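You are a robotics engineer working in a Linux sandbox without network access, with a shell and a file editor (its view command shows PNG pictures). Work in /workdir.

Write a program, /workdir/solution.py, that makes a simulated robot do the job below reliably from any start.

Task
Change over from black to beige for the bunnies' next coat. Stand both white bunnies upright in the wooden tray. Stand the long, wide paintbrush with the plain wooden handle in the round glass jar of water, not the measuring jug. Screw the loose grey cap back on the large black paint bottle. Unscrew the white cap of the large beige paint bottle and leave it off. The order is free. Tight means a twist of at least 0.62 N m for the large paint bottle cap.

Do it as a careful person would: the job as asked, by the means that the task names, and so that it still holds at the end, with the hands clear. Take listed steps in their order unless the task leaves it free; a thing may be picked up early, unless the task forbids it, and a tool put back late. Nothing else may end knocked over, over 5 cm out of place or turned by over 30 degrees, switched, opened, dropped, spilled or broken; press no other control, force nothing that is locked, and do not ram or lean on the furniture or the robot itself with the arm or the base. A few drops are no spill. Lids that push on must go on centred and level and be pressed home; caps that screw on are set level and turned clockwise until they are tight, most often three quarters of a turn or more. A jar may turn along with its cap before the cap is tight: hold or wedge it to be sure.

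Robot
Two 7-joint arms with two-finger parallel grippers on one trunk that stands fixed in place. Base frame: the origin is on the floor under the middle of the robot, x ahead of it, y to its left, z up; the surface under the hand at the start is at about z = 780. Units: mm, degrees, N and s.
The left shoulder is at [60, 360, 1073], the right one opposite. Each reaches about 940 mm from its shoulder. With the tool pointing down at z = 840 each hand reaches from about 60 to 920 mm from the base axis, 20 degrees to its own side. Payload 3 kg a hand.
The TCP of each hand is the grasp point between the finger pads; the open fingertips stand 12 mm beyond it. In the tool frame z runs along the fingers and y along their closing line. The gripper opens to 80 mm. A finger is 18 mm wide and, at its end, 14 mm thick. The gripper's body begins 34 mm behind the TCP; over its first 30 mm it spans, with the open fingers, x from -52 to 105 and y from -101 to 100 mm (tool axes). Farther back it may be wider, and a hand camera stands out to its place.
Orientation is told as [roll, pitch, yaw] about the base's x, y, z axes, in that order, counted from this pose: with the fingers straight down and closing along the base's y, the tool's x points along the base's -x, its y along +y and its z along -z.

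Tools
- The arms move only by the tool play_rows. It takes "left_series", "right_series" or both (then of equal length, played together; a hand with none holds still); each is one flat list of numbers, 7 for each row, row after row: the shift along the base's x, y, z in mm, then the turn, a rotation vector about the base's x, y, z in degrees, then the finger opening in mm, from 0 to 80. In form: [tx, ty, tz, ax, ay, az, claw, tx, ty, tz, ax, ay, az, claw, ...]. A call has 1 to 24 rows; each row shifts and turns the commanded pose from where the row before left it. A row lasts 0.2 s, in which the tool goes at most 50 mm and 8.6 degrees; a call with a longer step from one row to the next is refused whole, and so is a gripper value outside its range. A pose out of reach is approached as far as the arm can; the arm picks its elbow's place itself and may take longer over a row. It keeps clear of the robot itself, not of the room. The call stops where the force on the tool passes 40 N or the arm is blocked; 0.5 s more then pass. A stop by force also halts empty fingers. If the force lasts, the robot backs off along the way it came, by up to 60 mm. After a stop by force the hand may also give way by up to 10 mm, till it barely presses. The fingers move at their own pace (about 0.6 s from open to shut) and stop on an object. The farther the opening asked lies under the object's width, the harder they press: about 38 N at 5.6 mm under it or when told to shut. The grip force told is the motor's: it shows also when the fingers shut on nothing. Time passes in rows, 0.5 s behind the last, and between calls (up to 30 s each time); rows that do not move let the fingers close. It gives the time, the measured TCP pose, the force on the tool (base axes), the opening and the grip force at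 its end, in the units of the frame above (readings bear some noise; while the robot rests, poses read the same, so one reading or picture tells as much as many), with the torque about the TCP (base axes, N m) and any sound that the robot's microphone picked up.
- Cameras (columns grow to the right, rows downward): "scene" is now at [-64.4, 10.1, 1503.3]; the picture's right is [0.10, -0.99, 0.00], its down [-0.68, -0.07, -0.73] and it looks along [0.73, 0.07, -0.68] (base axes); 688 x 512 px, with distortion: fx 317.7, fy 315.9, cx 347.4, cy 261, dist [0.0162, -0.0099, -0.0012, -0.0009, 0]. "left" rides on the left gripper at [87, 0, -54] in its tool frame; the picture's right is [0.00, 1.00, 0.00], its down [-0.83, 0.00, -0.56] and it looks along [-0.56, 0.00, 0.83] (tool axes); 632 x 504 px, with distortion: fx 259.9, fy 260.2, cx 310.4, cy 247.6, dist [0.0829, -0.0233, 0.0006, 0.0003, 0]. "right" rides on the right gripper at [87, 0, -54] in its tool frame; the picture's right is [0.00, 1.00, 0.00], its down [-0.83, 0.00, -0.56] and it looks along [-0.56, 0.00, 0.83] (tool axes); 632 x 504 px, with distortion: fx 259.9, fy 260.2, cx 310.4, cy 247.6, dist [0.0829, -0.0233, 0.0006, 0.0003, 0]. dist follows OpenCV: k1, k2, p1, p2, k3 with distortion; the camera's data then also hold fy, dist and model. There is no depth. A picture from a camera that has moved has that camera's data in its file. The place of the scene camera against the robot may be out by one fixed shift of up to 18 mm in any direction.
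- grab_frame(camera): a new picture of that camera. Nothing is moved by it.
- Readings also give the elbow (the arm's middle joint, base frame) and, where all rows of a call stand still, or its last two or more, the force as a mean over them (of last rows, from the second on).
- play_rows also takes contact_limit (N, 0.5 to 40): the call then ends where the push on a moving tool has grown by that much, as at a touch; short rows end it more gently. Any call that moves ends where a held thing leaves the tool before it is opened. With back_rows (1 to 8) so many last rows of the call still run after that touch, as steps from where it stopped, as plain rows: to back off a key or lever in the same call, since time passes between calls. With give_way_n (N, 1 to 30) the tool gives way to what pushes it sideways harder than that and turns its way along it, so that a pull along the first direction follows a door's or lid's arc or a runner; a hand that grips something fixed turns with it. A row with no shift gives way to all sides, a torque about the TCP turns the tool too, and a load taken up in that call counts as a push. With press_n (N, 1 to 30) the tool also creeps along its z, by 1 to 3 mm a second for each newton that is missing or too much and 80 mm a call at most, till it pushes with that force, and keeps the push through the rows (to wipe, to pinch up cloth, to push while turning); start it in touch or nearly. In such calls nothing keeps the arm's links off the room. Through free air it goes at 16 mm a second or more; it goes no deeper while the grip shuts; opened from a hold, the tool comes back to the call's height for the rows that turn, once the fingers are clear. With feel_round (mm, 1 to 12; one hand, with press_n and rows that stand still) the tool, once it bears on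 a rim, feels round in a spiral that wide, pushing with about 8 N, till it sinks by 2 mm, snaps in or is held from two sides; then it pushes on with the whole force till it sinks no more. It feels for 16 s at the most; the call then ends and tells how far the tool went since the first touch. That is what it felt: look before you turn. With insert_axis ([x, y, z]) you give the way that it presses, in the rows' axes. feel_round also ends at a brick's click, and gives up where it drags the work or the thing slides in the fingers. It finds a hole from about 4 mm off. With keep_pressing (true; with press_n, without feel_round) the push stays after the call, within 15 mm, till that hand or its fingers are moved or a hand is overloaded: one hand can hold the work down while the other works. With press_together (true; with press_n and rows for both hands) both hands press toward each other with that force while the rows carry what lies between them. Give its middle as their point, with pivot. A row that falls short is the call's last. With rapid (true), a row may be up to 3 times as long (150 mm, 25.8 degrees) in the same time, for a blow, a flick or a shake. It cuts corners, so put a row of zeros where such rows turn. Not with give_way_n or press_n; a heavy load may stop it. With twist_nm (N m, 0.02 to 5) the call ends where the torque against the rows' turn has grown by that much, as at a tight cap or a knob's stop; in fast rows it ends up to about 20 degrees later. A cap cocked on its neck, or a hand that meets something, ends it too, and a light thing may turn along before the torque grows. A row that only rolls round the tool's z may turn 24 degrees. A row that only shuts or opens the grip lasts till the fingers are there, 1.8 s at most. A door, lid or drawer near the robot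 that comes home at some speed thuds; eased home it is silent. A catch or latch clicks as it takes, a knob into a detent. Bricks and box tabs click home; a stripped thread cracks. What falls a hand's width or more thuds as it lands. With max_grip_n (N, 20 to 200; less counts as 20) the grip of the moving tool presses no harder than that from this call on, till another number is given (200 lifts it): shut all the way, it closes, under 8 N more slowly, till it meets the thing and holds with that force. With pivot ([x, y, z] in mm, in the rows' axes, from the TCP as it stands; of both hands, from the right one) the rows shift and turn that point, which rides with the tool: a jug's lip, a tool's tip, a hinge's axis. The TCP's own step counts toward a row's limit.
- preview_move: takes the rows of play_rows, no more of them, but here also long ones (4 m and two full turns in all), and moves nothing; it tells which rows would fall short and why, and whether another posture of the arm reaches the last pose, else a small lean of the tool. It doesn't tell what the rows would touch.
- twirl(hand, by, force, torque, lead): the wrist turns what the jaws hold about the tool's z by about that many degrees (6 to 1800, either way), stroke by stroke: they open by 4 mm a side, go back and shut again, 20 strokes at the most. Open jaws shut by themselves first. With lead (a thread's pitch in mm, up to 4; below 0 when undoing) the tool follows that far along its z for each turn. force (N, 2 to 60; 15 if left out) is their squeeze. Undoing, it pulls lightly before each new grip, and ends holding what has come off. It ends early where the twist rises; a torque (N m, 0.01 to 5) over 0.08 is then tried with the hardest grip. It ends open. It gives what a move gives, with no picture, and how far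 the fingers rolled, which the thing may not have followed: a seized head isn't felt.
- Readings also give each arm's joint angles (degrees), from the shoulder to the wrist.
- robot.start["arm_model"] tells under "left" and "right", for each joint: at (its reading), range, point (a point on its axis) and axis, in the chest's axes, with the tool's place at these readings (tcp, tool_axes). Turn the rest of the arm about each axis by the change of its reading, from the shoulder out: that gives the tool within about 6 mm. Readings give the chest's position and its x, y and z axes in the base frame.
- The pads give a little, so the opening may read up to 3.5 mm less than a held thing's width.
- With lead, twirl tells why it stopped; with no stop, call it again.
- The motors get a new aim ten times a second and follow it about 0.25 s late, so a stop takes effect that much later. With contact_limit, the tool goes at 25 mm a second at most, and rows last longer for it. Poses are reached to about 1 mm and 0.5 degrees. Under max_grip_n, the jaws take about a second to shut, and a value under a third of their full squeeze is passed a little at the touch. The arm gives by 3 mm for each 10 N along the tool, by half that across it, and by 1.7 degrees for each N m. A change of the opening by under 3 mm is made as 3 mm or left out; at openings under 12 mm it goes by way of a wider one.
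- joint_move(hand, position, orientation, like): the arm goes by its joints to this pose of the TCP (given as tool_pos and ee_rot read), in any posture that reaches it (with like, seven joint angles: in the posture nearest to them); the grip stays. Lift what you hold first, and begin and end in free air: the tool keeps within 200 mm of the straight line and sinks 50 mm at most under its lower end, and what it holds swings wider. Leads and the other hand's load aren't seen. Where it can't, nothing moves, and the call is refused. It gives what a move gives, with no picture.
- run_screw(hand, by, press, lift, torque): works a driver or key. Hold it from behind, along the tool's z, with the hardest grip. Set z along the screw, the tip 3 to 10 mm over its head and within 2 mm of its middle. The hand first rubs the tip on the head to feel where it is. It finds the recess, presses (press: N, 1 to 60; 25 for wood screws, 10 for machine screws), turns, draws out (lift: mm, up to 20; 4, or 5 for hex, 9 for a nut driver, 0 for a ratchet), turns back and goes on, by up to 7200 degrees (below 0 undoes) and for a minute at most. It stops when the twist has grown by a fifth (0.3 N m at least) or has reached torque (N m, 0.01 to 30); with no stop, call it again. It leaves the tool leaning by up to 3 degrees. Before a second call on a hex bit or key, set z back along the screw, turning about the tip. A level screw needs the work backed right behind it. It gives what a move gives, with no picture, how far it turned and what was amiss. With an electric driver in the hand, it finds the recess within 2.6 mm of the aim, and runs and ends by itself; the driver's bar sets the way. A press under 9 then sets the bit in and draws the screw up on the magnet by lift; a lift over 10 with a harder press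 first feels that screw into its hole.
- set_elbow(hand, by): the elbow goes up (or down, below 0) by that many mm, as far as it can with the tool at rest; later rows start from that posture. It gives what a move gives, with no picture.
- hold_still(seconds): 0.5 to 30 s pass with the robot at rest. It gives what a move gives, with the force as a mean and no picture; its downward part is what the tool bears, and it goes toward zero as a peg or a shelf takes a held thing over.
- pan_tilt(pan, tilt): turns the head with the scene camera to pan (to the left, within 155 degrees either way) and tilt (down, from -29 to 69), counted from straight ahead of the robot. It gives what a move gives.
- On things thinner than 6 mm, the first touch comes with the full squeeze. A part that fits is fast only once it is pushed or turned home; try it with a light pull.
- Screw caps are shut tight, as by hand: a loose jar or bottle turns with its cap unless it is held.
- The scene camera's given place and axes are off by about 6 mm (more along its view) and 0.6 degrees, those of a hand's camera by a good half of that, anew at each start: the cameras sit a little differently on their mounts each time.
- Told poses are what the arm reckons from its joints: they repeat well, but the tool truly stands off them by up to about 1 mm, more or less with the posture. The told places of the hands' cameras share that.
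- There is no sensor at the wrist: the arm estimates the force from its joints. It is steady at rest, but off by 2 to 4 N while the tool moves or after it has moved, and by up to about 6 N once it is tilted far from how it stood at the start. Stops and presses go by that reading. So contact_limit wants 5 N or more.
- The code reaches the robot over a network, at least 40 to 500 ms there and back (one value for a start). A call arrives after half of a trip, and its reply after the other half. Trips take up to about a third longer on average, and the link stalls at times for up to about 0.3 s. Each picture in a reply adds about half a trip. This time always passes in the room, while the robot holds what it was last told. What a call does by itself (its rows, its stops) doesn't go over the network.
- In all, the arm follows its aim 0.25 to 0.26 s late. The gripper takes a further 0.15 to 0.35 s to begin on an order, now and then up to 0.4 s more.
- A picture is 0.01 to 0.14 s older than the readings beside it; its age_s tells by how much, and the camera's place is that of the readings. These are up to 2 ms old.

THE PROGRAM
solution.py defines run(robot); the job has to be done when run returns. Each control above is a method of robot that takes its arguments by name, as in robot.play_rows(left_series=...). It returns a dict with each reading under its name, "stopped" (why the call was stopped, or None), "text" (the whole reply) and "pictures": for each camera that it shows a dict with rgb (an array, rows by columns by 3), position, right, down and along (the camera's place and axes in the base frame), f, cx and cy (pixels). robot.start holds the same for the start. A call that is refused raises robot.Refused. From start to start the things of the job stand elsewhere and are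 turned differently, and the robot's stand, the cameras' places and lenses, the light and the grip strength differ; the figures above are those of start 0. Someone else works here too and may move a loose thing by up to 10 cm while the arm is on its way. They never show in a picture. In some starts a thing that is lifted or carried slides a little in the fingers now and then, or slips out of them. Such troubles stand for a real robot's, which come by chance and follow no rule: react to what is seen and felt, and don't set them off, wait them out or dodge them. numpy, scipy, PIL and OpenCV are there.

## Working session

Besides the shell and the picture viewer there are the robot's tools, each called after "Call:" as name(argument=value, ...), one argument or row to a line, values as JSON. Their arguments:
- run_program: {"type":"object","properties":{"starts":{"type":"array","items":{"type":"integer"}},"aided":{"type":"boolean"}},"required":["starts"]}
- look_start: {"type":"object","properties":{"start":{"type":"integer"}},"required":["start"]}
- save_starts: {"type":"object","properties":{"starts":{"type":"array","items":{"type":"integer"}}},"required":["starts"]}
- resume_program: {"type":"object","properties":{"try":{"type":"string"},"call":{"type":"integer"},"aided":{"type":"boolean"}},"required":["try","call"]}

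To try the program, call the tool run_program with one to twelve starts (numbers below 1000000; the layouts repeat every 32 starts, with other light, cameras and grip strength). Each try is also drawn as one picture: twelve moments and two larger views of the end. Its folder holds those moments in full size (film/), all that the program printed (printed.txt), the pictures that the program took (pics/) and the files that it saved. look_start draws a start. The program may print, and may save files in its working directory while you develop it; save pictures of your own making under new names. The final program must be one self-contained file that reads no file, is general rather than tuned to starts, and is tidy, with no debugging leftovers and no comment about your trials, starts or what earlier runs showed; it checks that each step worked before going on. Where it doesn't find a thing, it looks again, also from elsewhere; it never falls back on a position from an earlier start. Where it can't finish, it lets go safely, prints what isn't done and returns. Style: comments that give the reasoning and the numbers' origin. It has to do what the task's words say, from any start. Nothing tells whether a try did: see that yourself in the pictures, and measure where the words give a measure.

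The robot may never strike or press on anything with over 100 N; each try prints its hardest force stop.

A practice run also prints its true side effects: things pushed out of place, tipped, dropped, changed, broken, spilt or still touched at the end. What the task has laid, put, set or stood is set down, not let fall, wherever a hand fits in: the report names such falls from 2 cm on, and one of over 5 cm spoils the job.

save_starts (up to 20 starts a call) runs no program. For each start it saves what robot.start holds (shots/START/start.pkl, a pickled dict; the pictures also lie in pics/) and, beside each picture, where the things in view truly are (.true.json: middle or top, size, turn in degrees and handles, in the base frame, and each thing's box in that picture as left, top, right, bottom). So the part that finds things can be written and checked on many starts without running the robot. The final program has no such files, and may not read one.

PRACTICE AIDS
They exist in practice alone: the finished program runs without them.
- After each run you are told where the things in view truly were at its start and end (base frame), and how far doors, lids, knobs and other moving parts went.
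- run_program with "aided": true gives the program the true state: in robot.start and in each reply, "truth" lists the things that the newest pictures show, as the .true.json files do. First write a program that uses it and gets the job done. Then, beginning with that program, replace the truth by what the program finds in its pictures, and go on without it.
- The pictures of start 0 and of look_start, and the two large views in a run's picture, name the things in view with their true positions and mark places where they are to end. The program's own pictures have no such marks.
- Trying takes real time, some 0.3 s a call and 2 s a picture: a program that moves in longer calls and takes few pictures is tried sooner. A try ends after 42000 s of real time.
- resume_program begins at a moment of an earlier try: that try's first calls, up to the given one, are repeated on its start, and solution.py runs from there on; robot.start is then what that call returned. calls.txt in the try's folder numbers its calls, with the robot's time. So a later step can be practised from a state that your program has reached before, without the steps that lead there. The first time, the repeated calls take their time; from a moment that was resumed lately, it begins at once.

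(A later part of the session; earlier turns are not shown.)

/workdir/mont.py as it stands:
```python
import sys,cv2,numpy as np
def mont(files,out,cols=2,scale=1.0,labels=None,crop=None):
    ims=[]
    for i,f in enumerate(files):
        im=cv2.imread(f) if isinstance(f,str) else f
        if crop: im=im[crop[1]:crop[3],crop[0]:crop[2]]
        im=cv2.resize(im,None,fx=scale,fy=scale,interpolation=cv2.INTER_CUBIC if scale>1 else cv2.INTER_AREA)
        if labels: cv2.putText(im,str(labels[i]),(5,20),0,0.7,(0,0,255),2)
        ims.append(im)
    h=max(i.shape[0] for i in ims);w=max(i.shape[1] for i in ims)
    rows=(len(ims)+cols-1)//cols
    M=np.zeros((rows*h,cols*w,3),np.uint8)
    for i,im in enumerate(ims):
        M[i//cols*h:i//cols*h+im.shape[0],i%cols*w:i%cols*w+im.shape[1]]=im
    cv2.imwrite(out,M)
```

View /workdir/v/m0.png

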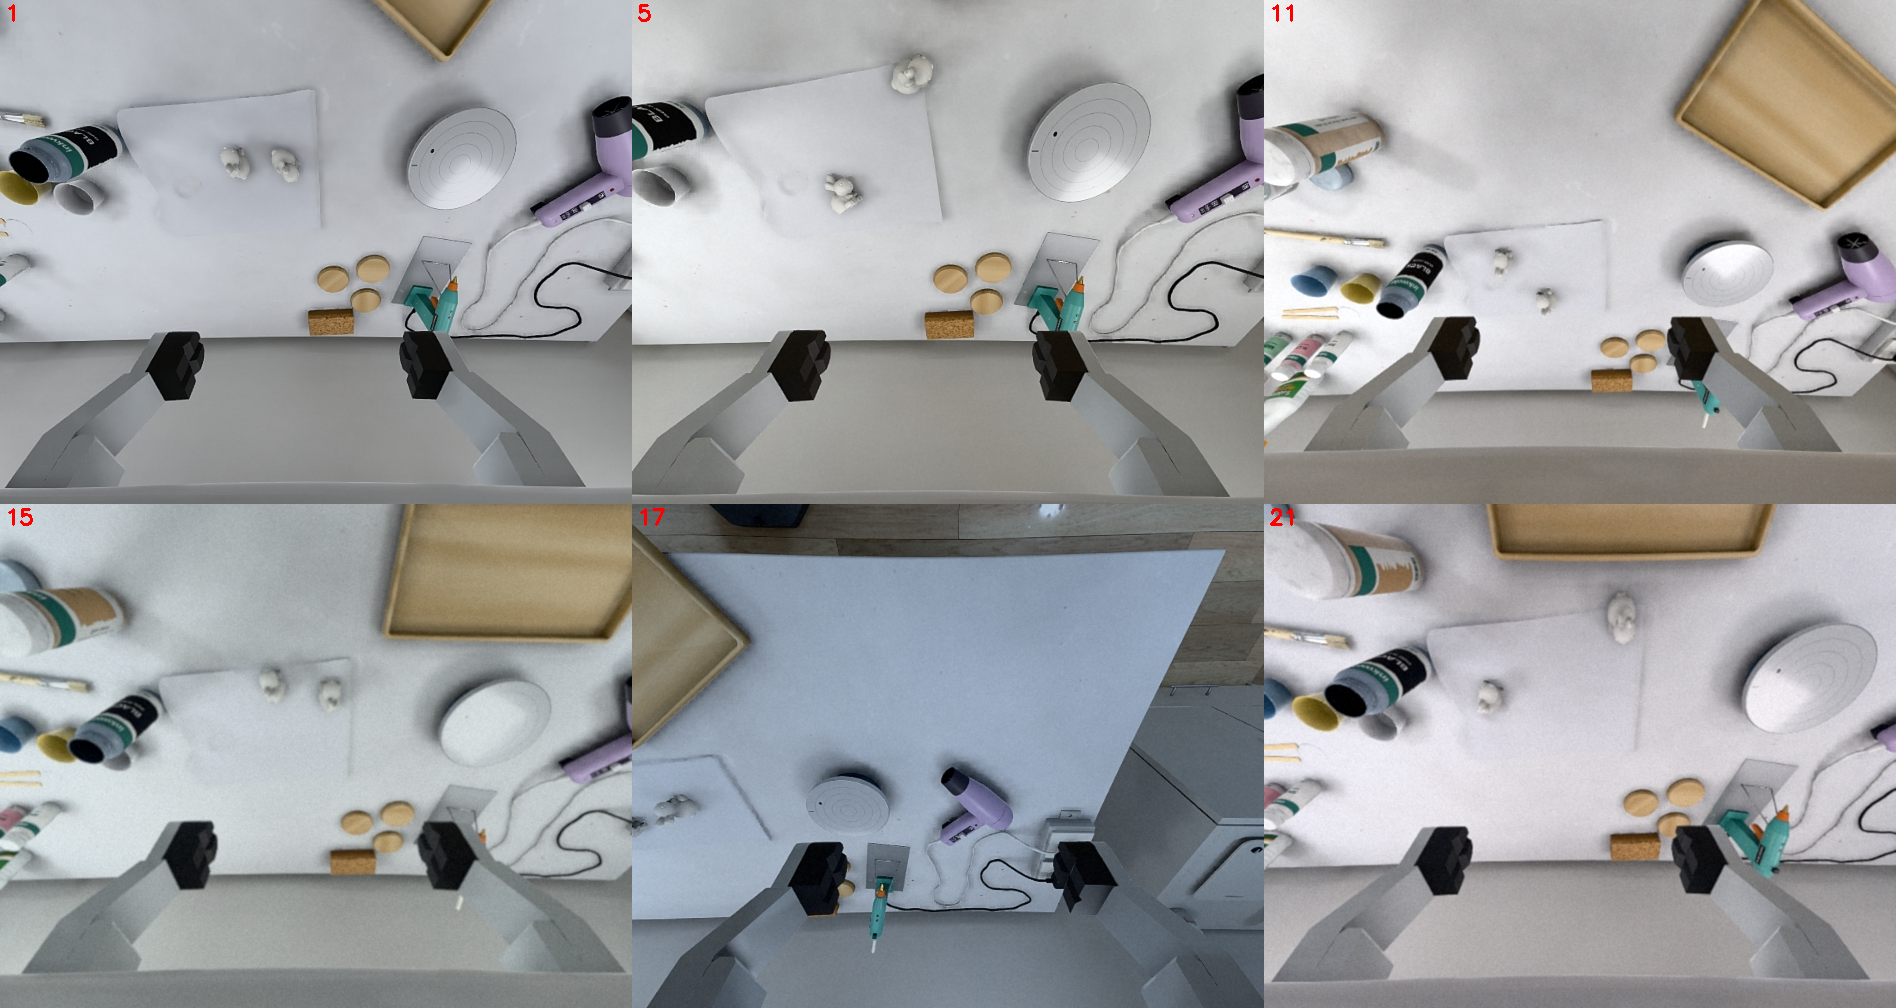

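View /workdir/v/m1.png

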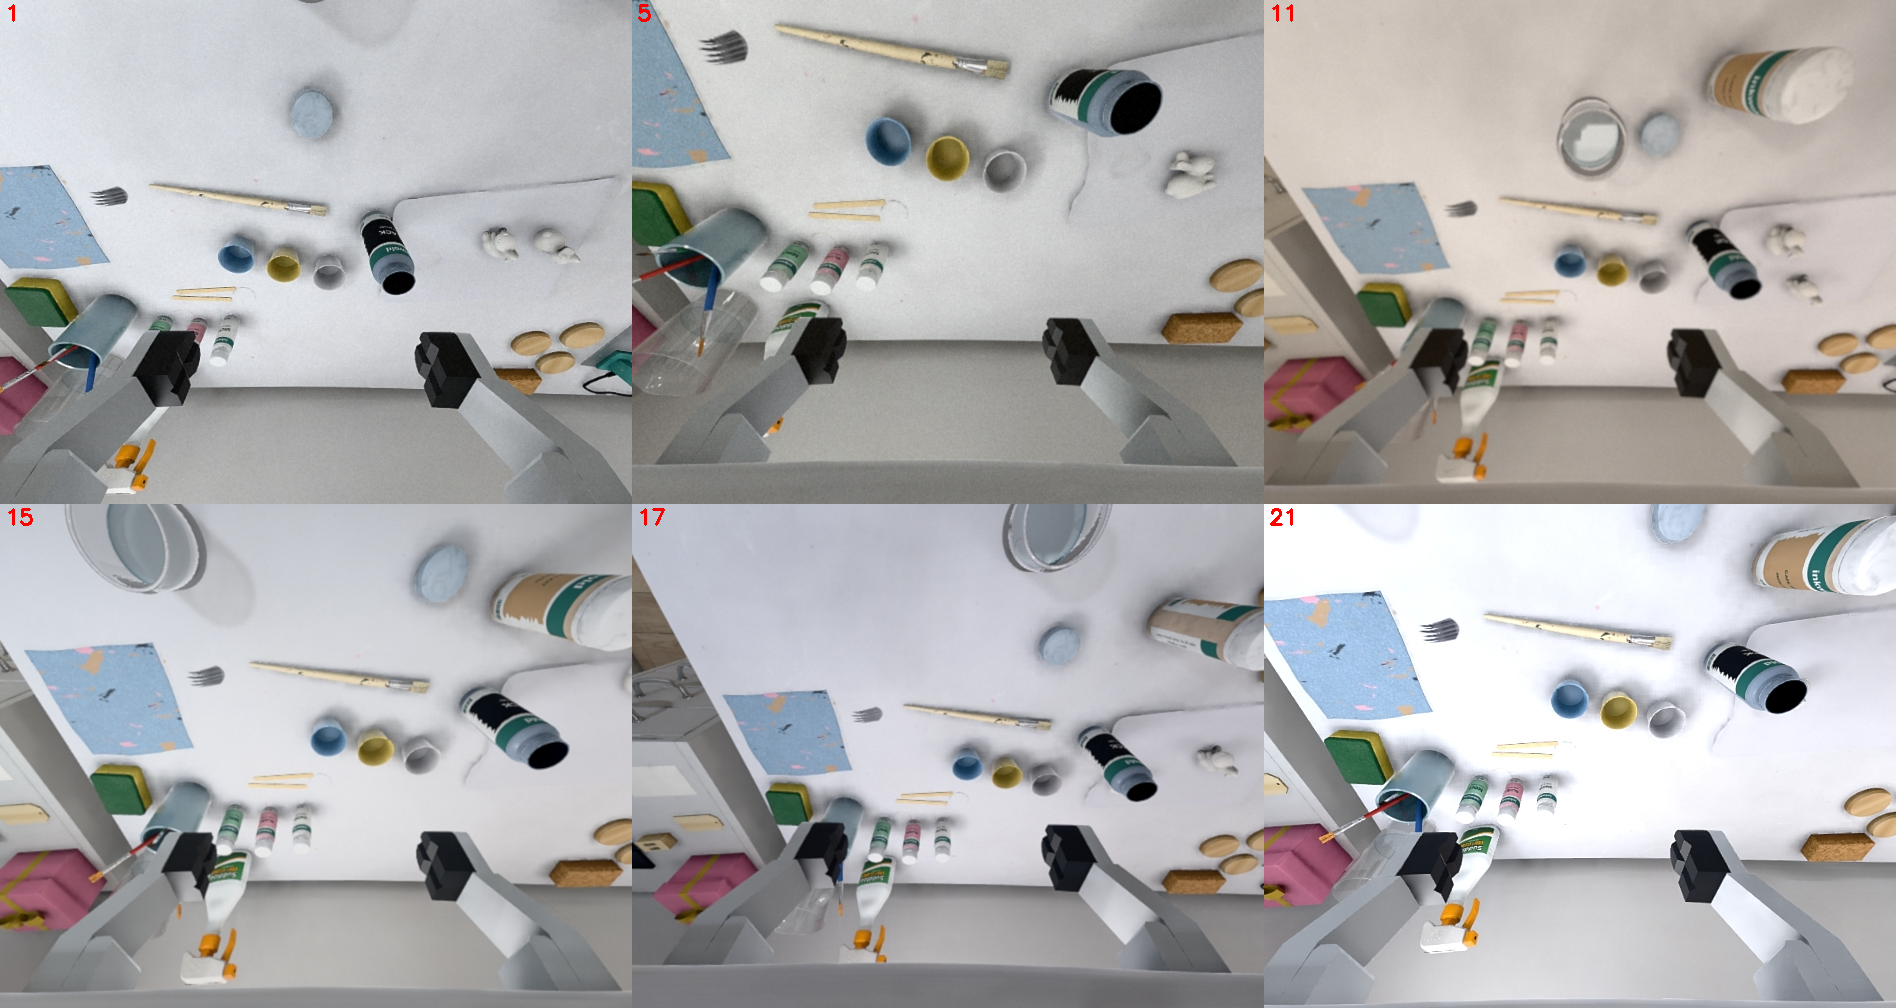

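```bash
cd /workdir; mkdir -p dev; cat > dev/base.py <<'E'
import numpy as np, cv2, pickle, time
from scipy.spatial.transform import Rotation as Rot
R0=np.diag([-1.,1,-1])
def rpy2R(r): return Rot.from_euler('xyz',r,degrees=True).as_matrix()@R0
def R2rpy(R): return Rot.from_matrix(R@R0).as_euler('xyz',degrees=True)
def rz(a): return Rot.from_euler('z',a,degrees=True).as_matrix()
def frame(z,x):
    z=np.array(z,float);z/=np.linalg.norm(z);x=np.array(x,float);x-=z*(x@z);x/=np.linalg.norm(x)
    return np.c_[x,np.cross(z,x),z]
class B:
    def __init__(s,robot):
        s.r=robot;s.last=robot.start;s.op={h:float(robot.start[h+'_opening']) for h in('left','right')};s.n=0
    def pose(s,h): return np.array(s.last[h+'_tool_pos'],float),rpy2R(s.last[h+'_ee_rot'])
    def call(s,name,**k):
        r=getattr(s.r,name)(**k)
        if 'left_tool_pos' in r: s.last=r
        return r
    def move(s,h,p=None,R=None,op=None,step=45,ang=8,**k):
        p0,Ra=s.pose(h)
        p=p0 if p is None else np.array(p,float);R=Ra if R is None else R
        if op is not None: s.op[h]=op
        rv=Rot.from_matrix(R@Ra.T).as_rotvec(degrees=True)
        n=int(max(1,np.ceil(np.linalg.norm(p-p0)/step),np.ceil(np.linalg.norm(rv)/ang)))
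        row=[float(v) for v in [*((p-p0)/n),*(rv/n),s.op[h]]]
        while n>0:
            m=min(n,24);n-=m
            r=s.call('play_rows',**{h+'_series':row*m},**k)
            if r['stopped']: print('STOP',r['stopped']);break
        return r
    def snap(s,cam,tag=''):
        r=s.r.grab_frame(camera=cam)
        p=dict(r['pictures'][cam]);p['truth']=r.get('truth');p['state']={k:v for k,v in s.last.items() if k not in('pictures','left','right','scene','truth')}
        pickle.dump(p,open(f'snap_{s.n:03d}_{cam}_{tag}.pkl','wb'));s.n+=1
        return p
    def show(s,t=''):
        l=s.last
        print(t,'t',l['time'],*[f"\n   {h} {l[h+'_tool_pos']} {l[h+'_ee_rot']} F{l[h+'_ft_force']} T{l[h+'_torque']} op {l[h+'_opening']} g {l[h+'_grip_force']} q{l[h+'_joint angles']}" for h in('left','right')],l.get('stopped'))
E
cat > dev/e1.py <<'E'
def run(robot):
    b=B(robot)
    print(list(robot.start.keys()), [m for m in dir(robot) if not m.startswith('__')])
    r=b.move('left',[520,100,1150]);print(r['text']);print(list(r.keys()),list(r['pictures'].keys()))
    r=robot.grab_frame(camera='left');print(r['text']);print(list(r.keys()))
    # right hand looks at the left one from the side
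    R=frame([0,1,0],[0,0,1])
    r=robot.preview_move(right_series=[0,100,0,90,0,0,80]);print(r)
    b.move('right',[520,-200,1150]);
    R=frame([0,np.cos(.6),np.sin(.6)],[0,0,1])
    R=frame([0,1,0],[0,0,1])
    r=b.call('joint_move',hand='right',position=[520,-130,1180],orientation=[float(v) for v in R2rpy(R)]);print(r['text'])
    b.snap('right');b.snap('scene')
    for a in (45,90,-45,-90):
        b.move('left',None,rz(a)@R0);b.show(a);b.snap('right',str(a))
    b.move('left',None,R0)
    b.move('left',[520,100,1080]);b.snap('right')
    b.move('left',[520,100,1200],frame([0,-1,0],[0,0,1]));b.show();b.snap('right');b.snap('left');b.snap('scene')
E
cat dev/base.py dev/e1.py > solution.py
```

```text
(no output)
```

Call:
run_program(
  starts=[0],
  aided=true,
)

```text
start 0: the program ran to its end; ended at 27 s after 22 calls; force stops 0; side effects: none; picture: runs/003_start0/film.png
truly, at the start (base frame, mm): bunny figurine middle [591.0, 127.0, 810.0], turned 90.0 degrees; wooden tray top [360.0, 300.0, 785.0], turned -90.0 degrees; bunny figurine middle [650.0, 68.0, 810.0], turned 91.0 degrees; wide flat paintbrush middle [535.0, -306.0, 785.0], turned 82.0 degrees; rinse jar middle [400.0, -360.0, 828.0], turned -90.0 degrees; large paint bottle middle [577.0, -98.0, 851.0], turned -112.0 degrees; large paint bottle middle [380.0, -10.0, 851.0], turned -90.0 degrees; large paint bottle cap middle [380.0, -10.0, 919.0], turned -90.0 degrees; lower palette sheet middle [627.0, 90.0, 780.0], its own corners [[505.0, 226.0, 783.0], [518.0, -39.0, 781.0], [742.0, -41.0, 780.0], [735.0, 240.0, 786.0]], 100% lying open; upper palette sheet middle [631.0, 83.0, 781.0], its own corners [[504.0, 220.0, 783.0], [535.0, -63.0, 786.0], [749.0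, -54.0, 785.0], [734.0, 238.0, 787.0]], 100% lying open; wooden tray middle [360.0, 300.0, 791.0], turned -90.0 degrees; paint cup middle [625.0, -320.0, 798.0], turned -90.0 degrees; large paint bottle cap middle [420.0, -200.0, 792.0], turned -90.0 degrees; paint cup middle [645.0, -245.0, 798.0], turned -90.0 degrees; banding wheel plate middle [600.0, 445.0, 820.0], turned to 0.0 degrees (shut 0.0, open 360.0); small paint bottle cap middle [810.0, -365.0, 865.0], turned -76.0 degrees
truly, at the end (base frame, mm): bunny figurine middle [591.0, 127.0, 810.0], turned 90.0 degrees; wooden tray top [360.0, 300.0, 785.0], turned -90.0 degrees; bunny figurine middle [650.0, 68.0, 810.0], turned 91.0 degrees; wide flat paintbrush middle [535.0, -306.0, 785.0], turned 82.0 degrees; rinse jar middle [400.0, -360.0, 828.0], turned -90.0 degrees; large paint bottle middle [577.0, -98.0, 851.0], turned -112.0 degrees; large paint bottle middle [380.0, -10.0, 851.0], turned -90.0 degrees; large paint bottle cap middle [380.0, -10.0, 919.0], turned -90.0 degrees; large paint bottle cap middle [420.0, -200.0, 792.0], turned -90.0 degrees; paint cup middle [663.0, -168.0, 798.0], turned -90.0 degrees; paint cup middle [645.0, -245.0, 798.0], turned -90.0 degrees; lower palette sheet middle [627.0, 90.0, 780.0], its own corners [[505.0, 226.0, 783.0], [518.0, -39.0, 781.0], [742.0, -41.0, 780.0], [735.0, 240.0, 786.0]], 100% lying open; upper palette sheet middle [631.0, 83.0, 781.0], its own corners [[504.0, 220.0, 783.0], [535.0, -63.0, 786.0], [749.0, -54.0, 785.0], [734.0, 238.0, 787.0]], 100% lying open; paint cup middle [625.0, -320.0, 798.0], turned -90.0 degrees
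truly, parts that move: banding wheel plate turns from 0 (shut) to 360 (open) degrees: 0 at the start, 0 to 0 on the way, 0 at the end
ictures': {}}
time: 5.8
left_tool_pos: [519.9, 100.1, 1150.2]
left_ee_rot: [0.0, 0.0, 0.0]
left_ft_force: [-0.9, 0.9, 0.2]
left_torque: [-0.05, -0.18, 0.19]
left_opening: 80.0
left_grip_force: 0.1
left_joint angles: [19.0, -6.1, 10.0, 113.7, 1.1, 72.2, 28.7]
left_elbow: [100.2, 331.0, 1396.1]
right_tool_pos: [520.7, -129.8, 1180.1]
right_ee_rot: [37.1, 90.0, -53.0]
right_ft_force: [-0.6, 4.5, -4.7]
right_torque: [0.35, -0.08, -0.32]
right_opening: 80.0
right_grip_force: 0.0
right_joint angles: [23.6, -9.2, -19.1, 135.5, 90.3, 84.3, 52.9]
right_elbow: [95.0, -374.1, 1396.9]
chest position: [0.0, 0.0, 1072.9]
chest axes: [[1.0, 0.0, -0.0001], [0.0, 1.0, 0.0], [0.0001, 0.0, 1.0]]
head pan, tilt: [5.8, 43.2]
45 t 8.3 
   left [519.7, 99.9, 1150.2] [0.0, -0.2, 45.2] F[0.4, 0.8, 0.5] T[-0.22, -0.01, 0.13] op 80.0 g 0.0 q[16.9, -6.1, 12.1, 113.7, 1.2, 72.2, 73.8] 
   right [520.4, -129.6, 1180.1] [47.3, 89.8, -42.7] F[-0.6, 4.6, -4.5] T[0.33, -0.05, -0.31] op 80.0 g 0.0 q[23.6, -9.2, -19.1, 135.5, 90.3, 84.3, 52.9] None
90 t 10.5 
   left [520.1, 99.8, 1150.1] [0.3, 0.1, 90.1] F[-0.1, 1.6, -0.1] T[-0.18, -0.08, 0.16] op 80.0 g 0.2 q[14.7, -6.0, 14.1, 113.5, 1.8, 72.5, 118.2] 
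   right [520.6, -129.6, 1180.0] [45.8, 89.8, -44.2] F[-0.8, 4.8, -4.4] T[0.27, -0.03, -0.33] op 80.0 g 0.1 q[23.6, -9.2, -19.1, 135.5, 90.3, 84.3, 52.9] None
-45 t 15.0 
   left [519.9, 99.7, 1150.4] [-0.4, 0.1, -45.4] F[1.5, 0.9, -0.8] T[-0.24, 0.13, 0.15] op 80.0 g 0.1 q[20.0, -5.9, 9.0, 113.5, 1.3, 72.5, -16.9] 
   right [520.4, -129.6, 1180.1] [46.9, 89.8, -43.1] F[-0.5, 3.9, -3.8] T[0.26, 0.01, -0.18] op 80.0 g 0.1 q[23.6, -9.2, -19.1, 135.5, 90.3, 84.3, 52.9] None
-90 t 17.1 
   left [520.3, 100.0, 1150.6] [0.0, -0.1, -90.1] F[0.3, 0.3, -1.3] T[0.01, 0.05, 0.11] op 80.0 g 0.1 q[21.7, -6.0, 7.4, 113.7, 0.9, 72.2, -61.3] 
   right [520.5, -129.6, 1180.1] [47.1, 89.8, -42.9] F[0.0, 3.1, -3.8] T[0.28, 0.03, -0.2] op 80.0 g 0.1 q[23.6, -9.2, -19.1, 135.5, 90.3, 84.3, 52.9] None
 t 25.6 
   left [521.7, 100.1, 1199.6] [71.7, 89.7, 161.3] F[2.3, 4.5, 4.5] T[0.61, -0.07, -0.32] op 80.0 g 0.1 q[8.2, -9.3, -0.5, 133.6, 94.0, 83.9, 55.8] 
   right [520.4, -129.8, 1180.1] [47.0, 89.8, -42.9] F[-2.5, 3.1, -5.2] T[0.4, -0.08, -0.36] op 80.0 g 0.0 q[23.6, -9.2, -19.1, 135.5, 90.3, 84.4, 52.9] None
```

```bash
cd /workdir; ls -R runs/003_start0 | head -80; head -c 2500 runs/003_start0/printed.txt; cat runs/003_start0/calls.txt | cut -c1-200
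```

```text
runs/003_start0:
calls.txt
film
film.png
pics
printed.txt
snap_000_right_.pkl
snap_001_scene_.pkl
snap_002_right_45.pkl
snap_003_right_90.pkl
snap_004_right_-45.pkl
snap_005_right_-90.pkl
snap_006_right_.pkl
snap_007_right_.pkl
snap_008_left_.pkl
snap_009_scene_.pkl
solution.py

runs/003_start0/film:
00_0s.png
01_6s.png
02_6s.png
03_6s.png
04_15s.png
05_15s.png
06_21s.png
07_21s.png
08_26s.png
09_26s.png
10_26s.png
11_27s.png

runs/003_start0/pics:
000_left.json
000_left.png
000_right.json
000_right.png
000_scene.json
000_scene.png
002_left.json
002_left.png
007_right.json
007_right.png
008_scene.json
008_scene.png
010_right.json
010_right.png
012_right.json
012_right.png
015_right.json
015_right.png
017_right.json
017_right.png
021_right.json
021_right.png
024_right.json
024_right.png
025_left.json
025_left.png
026_scene.json
026_scene.png
['stopped', 'text', 'time', 'left_tool_pos', 'left_ee_rot', 'left_ft_force', 'left_torque', 'left_opening', 'left_grip_force', 'left_joint angles', 'left_elbow', 'right_tool_pos', 'right_ee_rot', 'right_ft_force', 'right_torque', 'right_opening', 'right_grip_force', 'right_joint angles', 'right_elbow', 'chest position', 'chest axes', 'head pan, tilt', 'truth', 'pictures', 'arm_model'] ['Refused', '_answer', '_n', 'start']
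time: 1.1
left_tool_pos: [519.7, 99.9, 1150.4]
left_ee_rot: [0.2, 0.0, 0.1]
left_ft_force: [0.1, 2.2, -1.3]
left_torque: [-0.12, -0.02, 0.05]
left_opening: 80.0
left_grip_force: 0.1
left_joint angles: [19.0, -6.0, 10.1, 113.6, 0.9, 72.4, 28.9]
left_elbow: [101.2, 331.0, 1396.1]
right_tool_pos: [510.4, -325.0, 1181.5]
right_ee_rot: [0.0, 0.0, 0.0]
right_ft_force: [-0.2, -0.4, 0.0]
right_torque: [-0.06, 0.01, -0.09]
right_opening: 80.0
right_grip_force: 0.1
right_joint angles: [-0.5, -19.8, 4.2, 123.3, 1.5, 76.4, 3.1]
right_elbow: [30.8, -354.0, 1398.0]
left joints allow a turn about the tool's z of: [240.0, -90.0]
chest position: [-0.2, 0.2, 1072.9]
chest axes: [[1.0, 0.0, 0.0001], [0.0, 1.0, -0.0002], [-0.0001, 0.0002, 1.0]]
head pan, tilt: [5.8, 43.2]
['stopped', 'text', 'time', 'left_tool_pos', 'left_ee_rot', 'left_ft_force', 'left_torque', 'left_opening', 'left_grip_force', 'left_joint angles', 'left_elbow', 'right_tool_pos', 'right_ee_rot', 'right_ft_force', 'right_torque', 'right_opening', 'right_grip_force', 'right_joint angles', 'right_elbow', "left joints allow a turn about the tool's z of", 'chest position', 'chest axes', 'head pan, tilt', 'truth', 'pictures'] []
taken
['stopped', 'text', 'taken', 'truth', 'pictures']
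{'stopped': None, 'text': 'every row is in reach', 'every row is in reach': '', 'truth': [{'name': 'bunny figurine', 'centre': [591.0, 127.0, 810.0], 'size': [58.0, 37.0, 59.0], 'yaw': 90.0, 'tilt': 0, 'foot_top_z': [780.0, 840.0]}, {'name': 'wooden tray', 'top': [360.0, 300.0, 785.0], 'size': [276.0, 126.0], 'yaw': -90.0}, {'name': 'bunny figurine', 'centre': [650.0, 68.0, 810.0], 'size': [58.0, 37.0, 59.0], 'yaw': 91.0, 'tilt': 0, 'foot_top_z': [780.0, 840.0]}, {'name': 'wide flat paintbrush', 'centre': [535.0, -306.0, 785.0], 'size': [259.0, 15.0, 13.0], 'yaw': 82.0, 'tilt': 1, 'foot_top_z': [776.0, 794.0]}, {'name': 'rinse jar', 'centre': [400.0, -360.0, 828.0], 'size': [80.0, 80.0, 96.0], 'yaw': -90.0, 'tilt': 0, 'foot_top_z': [780.0, 876.0]}, {'name': 'large paint bottle', 'centre': [577.0, -98.0, 851.0], 'siz1 1.1 s play_rows
2 1.2 s grab_frame
3 1.6 s preview_move
4 2.9 s play_rows
5 5.8 s joint_move
6 6.0 s grab_frame
7 6.3 s grab_frame
8 8.3 s play_rows
9 8.5 s grab_frame
10 10.5 s play_rows
11 10.7 s grab_frame
12 15.0 s play_rows
13 15.1 s grab_frame
14 17.1 s play_rows
15 17.3 s grab_frame
16 20.5 s play_rows
17 21.6 s play_rows
18 21.8 s grab_frame
19 25.6 s play_rows
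20 25.8 s grab_frame
21 26.1 s grab_frame
22 26.4 s grab_frame
```

```bash
cd /workdir; python3 -c "
from mont import *
d='runs/003_start0/pics/'
mont([d+f for f in ['007_right.png','012_right.png','017_right.png','021_right.png','024_right.png','026_scene.png']],f'v/m0.png',cols=3)
"
```

```text
(no output)
```

View /workdir/v/m0.png

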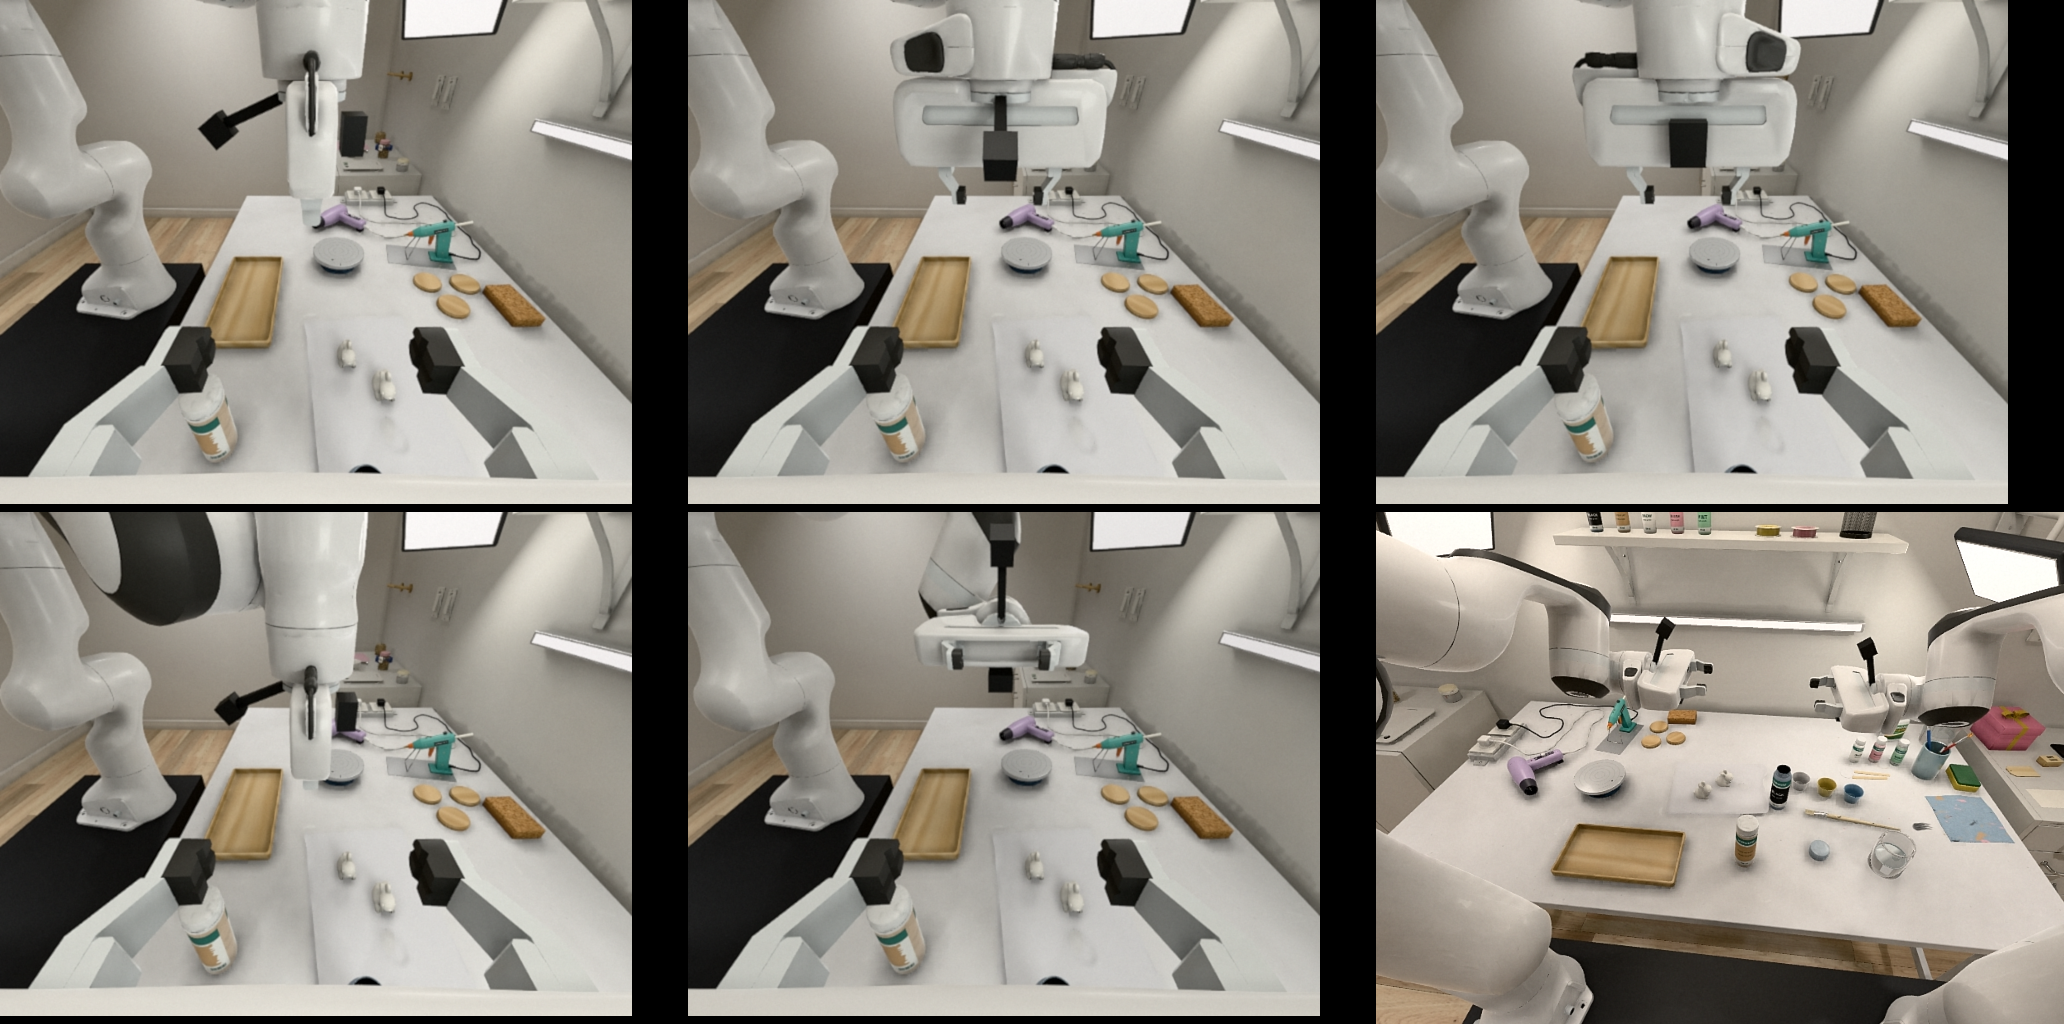

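```bash
cd /workdir; cat > dev/cam.py <<'E'
import numpy as np,cv2,pickle
class Cam:
    def __init__(s,p):
        s.rgb=p['rgb'];s.C=np.array(p['position'],float);R=np.array([p['right'],p['down'],p['along']],float)
        u,_,vt=np.linalg.svd(R);s.R=u@vt
        s.K=np.array([[p['f'],0,p['cx']],[0,p.get('fy',p['f']),p['cy']],[0,0,1.]]);s.D=np.array(p.get('dist',[0]*5),float)
    def proj(s,P):
        P=np.asarray(P,float);Q=(P-s.C)@s.R.T
        x=Q[...,0]/Q[...,2];y=Q[...,1]/Q[...,2];r=x*x+y*y;k1,k2,p1,p2,k3=s.D
        g=1+r*(k1+r*(k2+r*k3))
        return np.stack([(x*g+2*p1*x*y+p2*(r+2*x*x))*s.K[0,0]+s.K[0,2],(y*g+p1*(r+2*y*y)+2*p2*x*y)*s.K[1,1]+s.K[1,2]],-1)
    def ray(s,uv):
        q=cv2.undistortPoints(np.asarray(uv,float).reshape(-1,1,2),s.K,s.D).reshape(-1,2)
        return np.c_[q,np.ones(len(q))]@s.R
    def warp(s,o,a,b,w,h):
        i,j=np.meshgrid(np.arange(w),np.arange(h));P=np.array(o)+i[...,None]*np.array(a)+j[...,None]*np.array(b)
        uv=s.proj(P).astype(np.float32)
        return cv2.remap(s.rgb,uv[...,0],uv[...,1],cv2.INTER_CUBIC)
E
cat > dev/t.py <<'E'
import sys;sys.path[:0]=['.','dev']
from cam import *;from base import *;from mont import *
import glob
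out=[]
for f,ax in [('snap_000_right_',0),('snap_004_right_-45',0),('snap_005_right_-90',1)]:
    if '45' in f: continue
    p=pickle.load(open(f'runs/003_start0/{f}.pkl','rb'));c=Cam(p)
    t=np.array(p['state']['left_tool_pos']);R=rpy2R(p['state']['left_ee_rot'])
    k=3.5;a=R[:,ax]
    im=c.warp(t-130*a-190*R[:,2],a/k,R[:,2]/k,int(260*k),int(220*k))[...,::-1].copy()
    for v in range(-120,131,20):
        cv2.line(im,(int((v+130)*k),0),(int((v+130)*k),im.shape[0]),(0,200,0),1);cv2.putText(im,str(v),(int((v+130)*k),12),0,.4,(0,0,255))
    for v in range(-180,31,20):
        cv2.line(im,(0,int((v+190)*k)),(im.shape[1],int((v+190)*k)),(0,200,0),1);cv2.putText(im,str(v),(0,int((v+190)*k)),0,.4,(0,0,255))
    out.append(im);print(c.C-t, R.T@(c.C-t))
mont(out,'v/m0.png')
E
python3 dev/t.py
```

```text
[   0.  -282.6  116.2] [   0.  -282.6 -116.2]
[  -0.5 -282.4  115.8] [-2.82602121e+02 -7.11850793e-03 -1.15306942e+02]
```

View /workdir/v/m0.png

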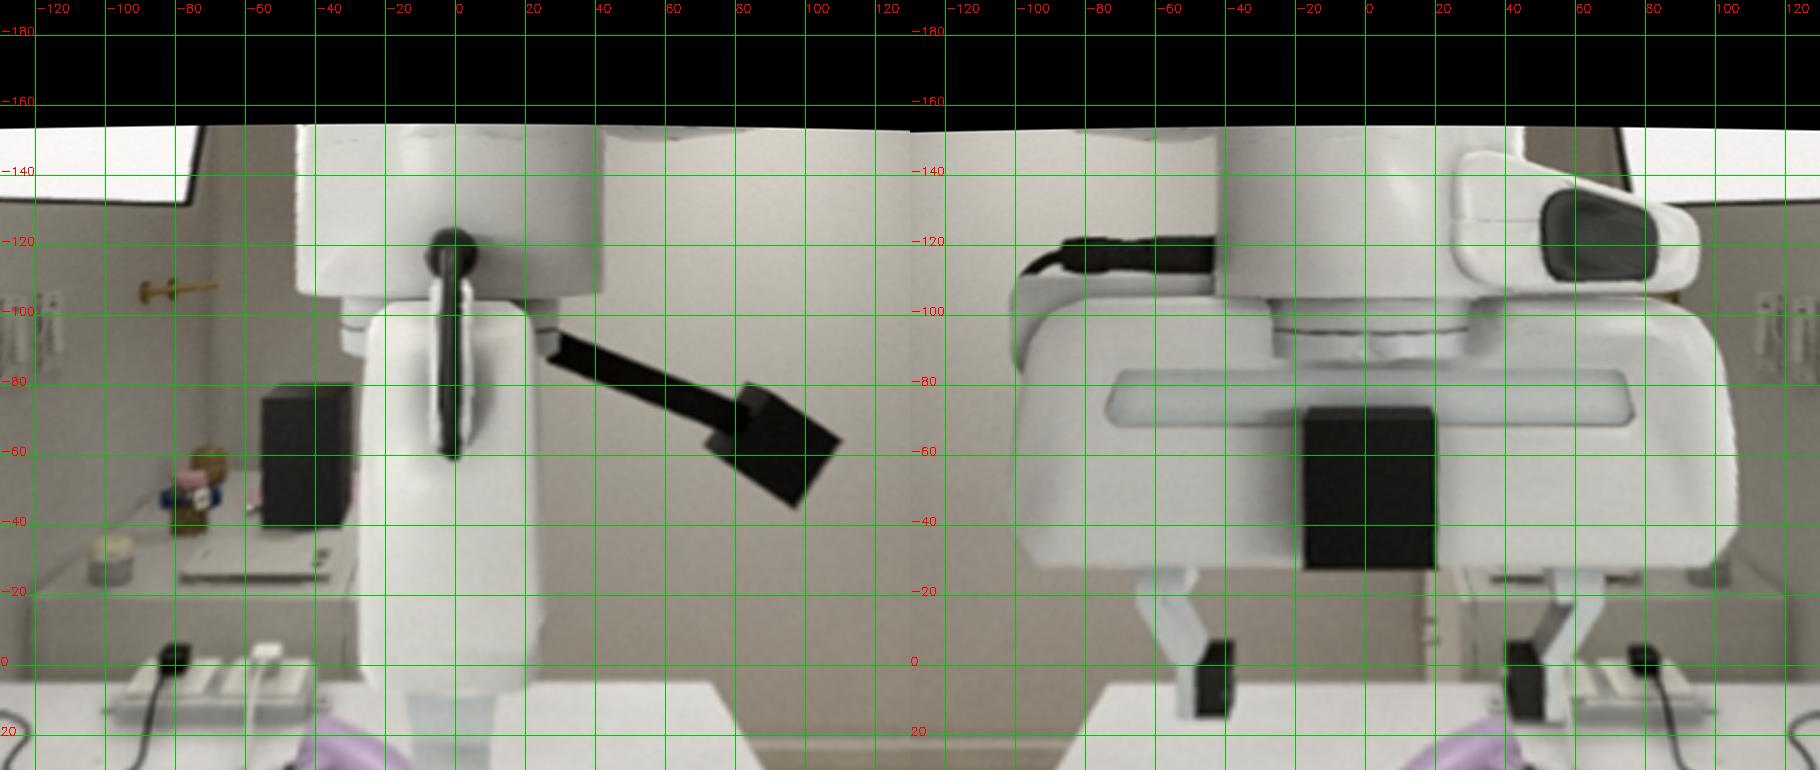

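```bash
cd /workdir; cat > dev/kin.py <<'E'
def axis_rot(axis, ang):
    """Rotation matrices (n,3,3) about one axis by the angles ang (n,), radians."""
    K = np.cross(np.eye(3), axis)
    return np.eye(3) + np.sin(ang)[:, None, None] * K + (1 - np.cos(ang))[:, None, None] * (K @ K)
class Chain:
    def __init__(s, m, chest):
        s.at=np.array(m['at']);s.lo,s.hi=np.array(m['range']).T
        s.point=np.array(m['point'])+chest;s.axis=np.array(m['axis']);s.axis/=np.linalg.norm(s.axis,axis=1,keepdims=True)
        s.tcp=np.array(m['tcp'])+chest;s.R=np.array(m['tool_axes']).T
    def fk(s,q):
        q=np.atleast_2d(q);n=len(q);R=np.tile(np.eye(3),(n,1,1));t=np.zeros((n,3));P=[];A=[]
        for j in range(7):
            p=R@s.point[j]+t;P.append(p);A.append(R@s.axis[j])
            R=R@axis_rot(s.axis[j],np.radians(q[:,j]-s.at[j]));t=p-R@s.point[j]
        return R@s.tcp+t,R@s.R,np.stack(P,1),np.stack(A,1)
    def ik(s,p,R,q,iters=60,rest=None):
        q=np.array(q,float);mid=(s.lo+s.hi)/2;half=(s.hi-s.lo)/2
        for it in range(iters):
            t,Rt,P,A=s.fk(q)
            e=np.c_[(p-t)/300,Rot.from_matrix(R@Rt.transpose(0,2,1)).as_rotvec()]
            J=np.concatenate([np.cross(A,t[:,None]-P)/300,A],2).transpose(0,2,1)
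            Ji=J.transpose(0,2,1)@np.linalg.inv(J@J.transpose(0,2,1)+1e-3*np.eye(6))
            pull=-((q-mid)/half)**5*0.3*(it<iters-8)
            pull[:,2]-=np.radians(q[:,2])*0.05*(it<iters-8)
            d=(Ji@(e-(J@pull[...,None])[...,0])[...,None])[...,0]+pull
            d*=np.minimum(1,0.4/np.maximum(np.abs(d).max(1,keepdims=True),1e-9))
            q=np.clip(q+np.degrees(d),s.lo,s.hi)
        return q,np.linalg.norm(e,axis=1)<0.01
def side_frame(az,tilt):
    a=np.radians(az);t=np.radians(tilt)
    return frame([-np.cos(a)*np.cos(t),-np.sin(a)*np.cos(t),-np.sin(t)],[0,0,-1])
E
cat > dev/t.py <<'E'
import sys;sys.path[:0]=['.','dev']
exec(open('dev/base.py').read());exec(open('dev/kin.py').read())
np.set_printoptions(precision=0,suppress=True,linewidth=200)
st=pickle.load(open('shots/0/start.pkl','rb'))
c=Chain(st['arm_model']['left'],np.array(st['chest position']))
print(c.fk([8.2, -9.3, -0.5, 133.6, 94.0, 83.9, 55.8])[:2])
for xy in [(380,-10),(577,-98),(727,-98),(260,-120),(450,280)]:
  print(xy)
  for az in range(30,240,20):
    R=side_frame(az,20);p=np.array([*xy,870.])
    seeds=np.array([[20,10,0,120,a,b,cc] for a in(-70,0,70) for b in (60,) for cc in (-120,0,90)],float)
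    q,ok=c.ik(p,R,seeds)
    m=np.minimum(q-c.lo,c.hi-q).min(1)*ok
    i=m.argmax();t,Rt,P,A=c.fk(q[i])
    print('  ',az,ok.sum(),round(m[i]),q[i],'elbow',P[0,3],'wrist',P[0,5])
E
python3 dev/t.py
```

```text
(array([[ 521.,  100., 1200.]]), array([[[ 0., -1., -0.],
        [-0.,  0., -1.],
        [ 1.,  0., -0.]]]))
(380, -10)
   30 6 58 [  22.   32.    8.  116.   51.   85. -151.] elbow [ 277.  260. 1296.] wrist [ 504.  111. 1013.]
   50 6 46 [  32.   25.   -3.  128.   72.   78. -154.] elbow [ 241.  254. 1323.] wrist [ 458.  143. 1015.]
   70 6 35 [  22.   19.    9.  139.   91.   65. -157.] elbow [ 225.  281. 1344.] wrist [ 405.  158. 1017.]
   90 9 27 [  29.   15.    6.  147.  117.   59. -163.] elbow [ 195.  276. 1358.] wrist [ 355.  156. 1020.]
   110 5 17 [  40.   11.    1.  152.  147.   55. -171.] elbow [ 168.  266. 1366.] wrist [ 310.  140. 1022.]
   130 0 0 [  49.   10.   -1.  154.  164.   54. -179.] elbow [ 150.  257. 1369.] wrist [ 272.  119. 1023.]
   150 1 15 [  76.   12.  -19.  152. -149.   53. -186.] elbow [ 120.  228. 1366.] wrist [ 242.   80. 1023.]
   170 7 14 [  77.   15.  -13.  147. -119.   57. -195.] elbow [ 115.  212. 1359.] wrist [ 221.   42. 1021.]
   190 1 6 [  66.   19.    1.  140.  -94.   67. -203.] elbow [ 130.  195. 1346.] wrist [ 210.   -6. 1017.]
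   210 3 7 [142.  69. -69. 136.  -5.  38. 112.] elbow [-135.  112. 1157.] wrist [180. -31. 972.]
   230 8 14 [137.  79. -71. 121.  12.  63. 105.] elbow [-119.   89. 1106.] wrist [195. -98. 962.]
(577, -98)
   30 6 27 [  24.   72.    5.   44.   51.  107. -128.] elbow [ 355.  221. 1090.] wrist [695.  50. 991.]
   50 6 45 [  23.   54.    4.   78.   63.   85. -133.] elbow [ 337.  235. 1192.] wrist [639.  77. 997.]
   70 6 55 [  23.   44.    6.   96.   79.   67. -137.] elbow [ 313.  243. 1243.] wrist [ 580.   85. 1001.]
   90 6 61 [  24.   38.    8.  107.  101.   52. -144.] elbow [ 290.  242. 1272.] wrist [ 526.   72. 1008.]
   110 9 34 [  29.   35.    9.  112.  130.   41. -157.] elbow [ 270.  232. 1287.] wrist [ 487.   47. 1017.]
   130 4 0 [  62.   35.  -22.  114.  164.   39. -158.] elbow [ 203.  159. 1288.] wrist [ 445.    9. 1018.]
   150 1 3 [  73.   38.  -30.  111. -161.   32. -173.] elbow [ 174.  132. 1277.] wrist [ 429.  -25. 1023.]
   170 9 27 [  96.   56.  -57.  106. -118.   16. -182.] elbow [  98.   67. 1213.] wrist [ 416.  -66. 1023.]
   190 1 11 [114.  88. -71. 112.  18.  10.  81.] elbow [   4.   39. 1055.] wrist [366. -47. 928.]
   210 6 17 [108.  82. -69.  99.   0.  39. 100.] elbow [  33.   35. 1089.] wrist [ 370. -118.  955.]
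   230 6 11 [ 97.  80. -64.  78.  -3.  69. 108.] elbow [  96.   36. 1094.] wrist [ 394. -186.  966.]
(727, -98)
   30 0 0 [   2.   81.   47.   44.    7.  101. -115.] elbow [ 378.  287. 1066.] wrist [723. 121. 977.]
   50 0 0 [  -1.   84.   56.   47.    7.   83. -108.] elbow [ 381.  299. 1059.] wrist [719. 122. 969.]
   70 6 25 [  20.   74.    4.   44.   69.   78. -116.] elbow [ 365.  243. 1083.] wrist [715. 100. 977.]
   90 7 41 [  21.   58.    7.   72.   84.   55. -125.] elbow [ 348.  241. 1172.] wrist [655.  79. 989.]
   110 6 46 [  21.   53.   13.   81.  106.   35. -137.] elbow [ 334.  236. 1201.] wrist [ 612.   44. 1001.]
   130 8 20 [  36.   50.   -3.   82.  144.   27. -150.] elbow [ 302.  189. 1211.] wrist [ 586.    3. 1013.]
   150 0 0 [  41.   51.   -8.   79. -164.   20. -181.] elbow [ 292.  173. 1206.] wrist [ 586.  -14. 1024.]
   170 9 22 [  74.   72.  -60.   74. -111.    2. -187.] elbow [ 215.   79. 1131.] wrist [ 567.  -59. 1023.]
   190 3 10 [ 87.  89. -71.  86.   6.  11.  85.] elbow [ 155.   48. 1053.] wrist [518. -46. 934.]
   210 6 16 [ 78.  81. -61.  68. -15.  44. 103.] elbow [ 195.   63. 1082.] wrist [ 521. -118.  959.]
   230 0 0 [  48.   76.   -0.   39.  -68.   88. -209.] elbow [ 278.  116. 1069.] wrist [ 533. -169.  982.]
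(260, -120)
   30 6 52 [  47.   29.    0.  122.   70.   78. -151.] elbow [ 212.  193. 1309.] wrist [ 384.    1. 1013.]
   50 6 41 [  42.   23.    8.  133.   89.   65. -154.] elbow [ 199.  219. 1332.] wrist [ 338.   33. 1015.]
   70 9 33 [  45.   18.    9.  141.  114.   57. -161.] elbow [ 175.  227. 1348.] wrist [ 290.   46. 1019.]
   90 5 20 [  58.   15.    2.  146.  144.   54. -169.] elbow [ 143.  223. 1358.] wrist [ 243.   45. 1022.]
   110 0 0 [  70.   13.   -3.  148.  164.   52. -178.] elbow [ 117.  217. 1361.] wrist [ 200.   36. 1023.]
   130 0 0 [  64.   13.    9.  152.  164.   57. -189.] elbow [ 114.  221. 1363.] wrist [ 156.   46. 1014.]
   150 7 13 [  92.   17.  -12.  143. -122.   55. -196.] elbow [  72.  189. 1351.] wrist [ 129.  -16. 1020.]
   170 1 5 [  82.   21.    2.  136.  -97.   66. -204.] elbow [  83.  170. 1338.] wrist [ 102.  -55. 1016.]
   190 1 2 [  67.   29.   21.  125.  -81.   84. -207.] elbow [ 120.  145. 1312.] wrist [  88. -110. 1015.]
   210 6 11 [150.  76. -69. 117.   6.  61. 108.] elbow [-173.  137. 1122.] wrist [  58. -140.  966.]
   230 8 13 [  50.   53.   44.   95.  -65.  119. -196.] elbow [ 203.  103. 1215.] wrist [ 134. -231. 1020.]
(450, 280)
   30 6 49 [ -16.   34.   15.  114.   21.   98. -160.] elbow [ 297.  408. 1292.] wrist [ 579.  390. 1018.]
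   50 6 51 [ -17.   28.    9.  123.   36.   90. -158.] elbow [ 274.  412. 1314.] wrist [ 532.  428. 1018.]
   70 6 40 [ -13.   22.    2.  134.   53.   83. -159.] elbow [ 250.  403. 1335.] wrist [ 478.  447. 1018.]
   90 7 29 [  -9.   16.   -4.  145.   71.   76. -161.] elbow [ 223.  393. 1354.] wrist [ 421.  446. 1019.]
   110 8 19 [ -10.   10.   -2.  155.   92.   69. -164.] elbow [ 195.  387. 1369.] wrist [ 370.  427. 1020.]
   130 8 11 [  -4.    5.   -4.  163.  118.   64. -168.] elbow [ 171.  372. 1380.] wrist [ 331.  395. 1022.]
   150 3 6 [   3.    2.   -2.  168.  149.   61. -174.] elbow [ 153.  358. 1386.] wrist [ 303.  355. 1023.]
   170 0 0 [  17.    1.   -5.  170. -164.   61. -180.] elbow [ 143.  341. 1388.] wrist [ 285.  309. 1023.]
   190 1 7 [  30.    2.   -6.  167. -144.   61. -186.] elbow [ 147.  321. 1385.] wrist [ 286.  261. 1023.]
   210 2 13 [  38.    6.   -6.  161. -113.   64. -192.] elbow [ 156.  296. 1379.] wrist [ 298.  213. 1022.]
   230 3 15 [-49. -83. 118. 159.  37.  19.  83.] elbow [ -92.   71. 1073.] wrist [256. 184. 931.]
```

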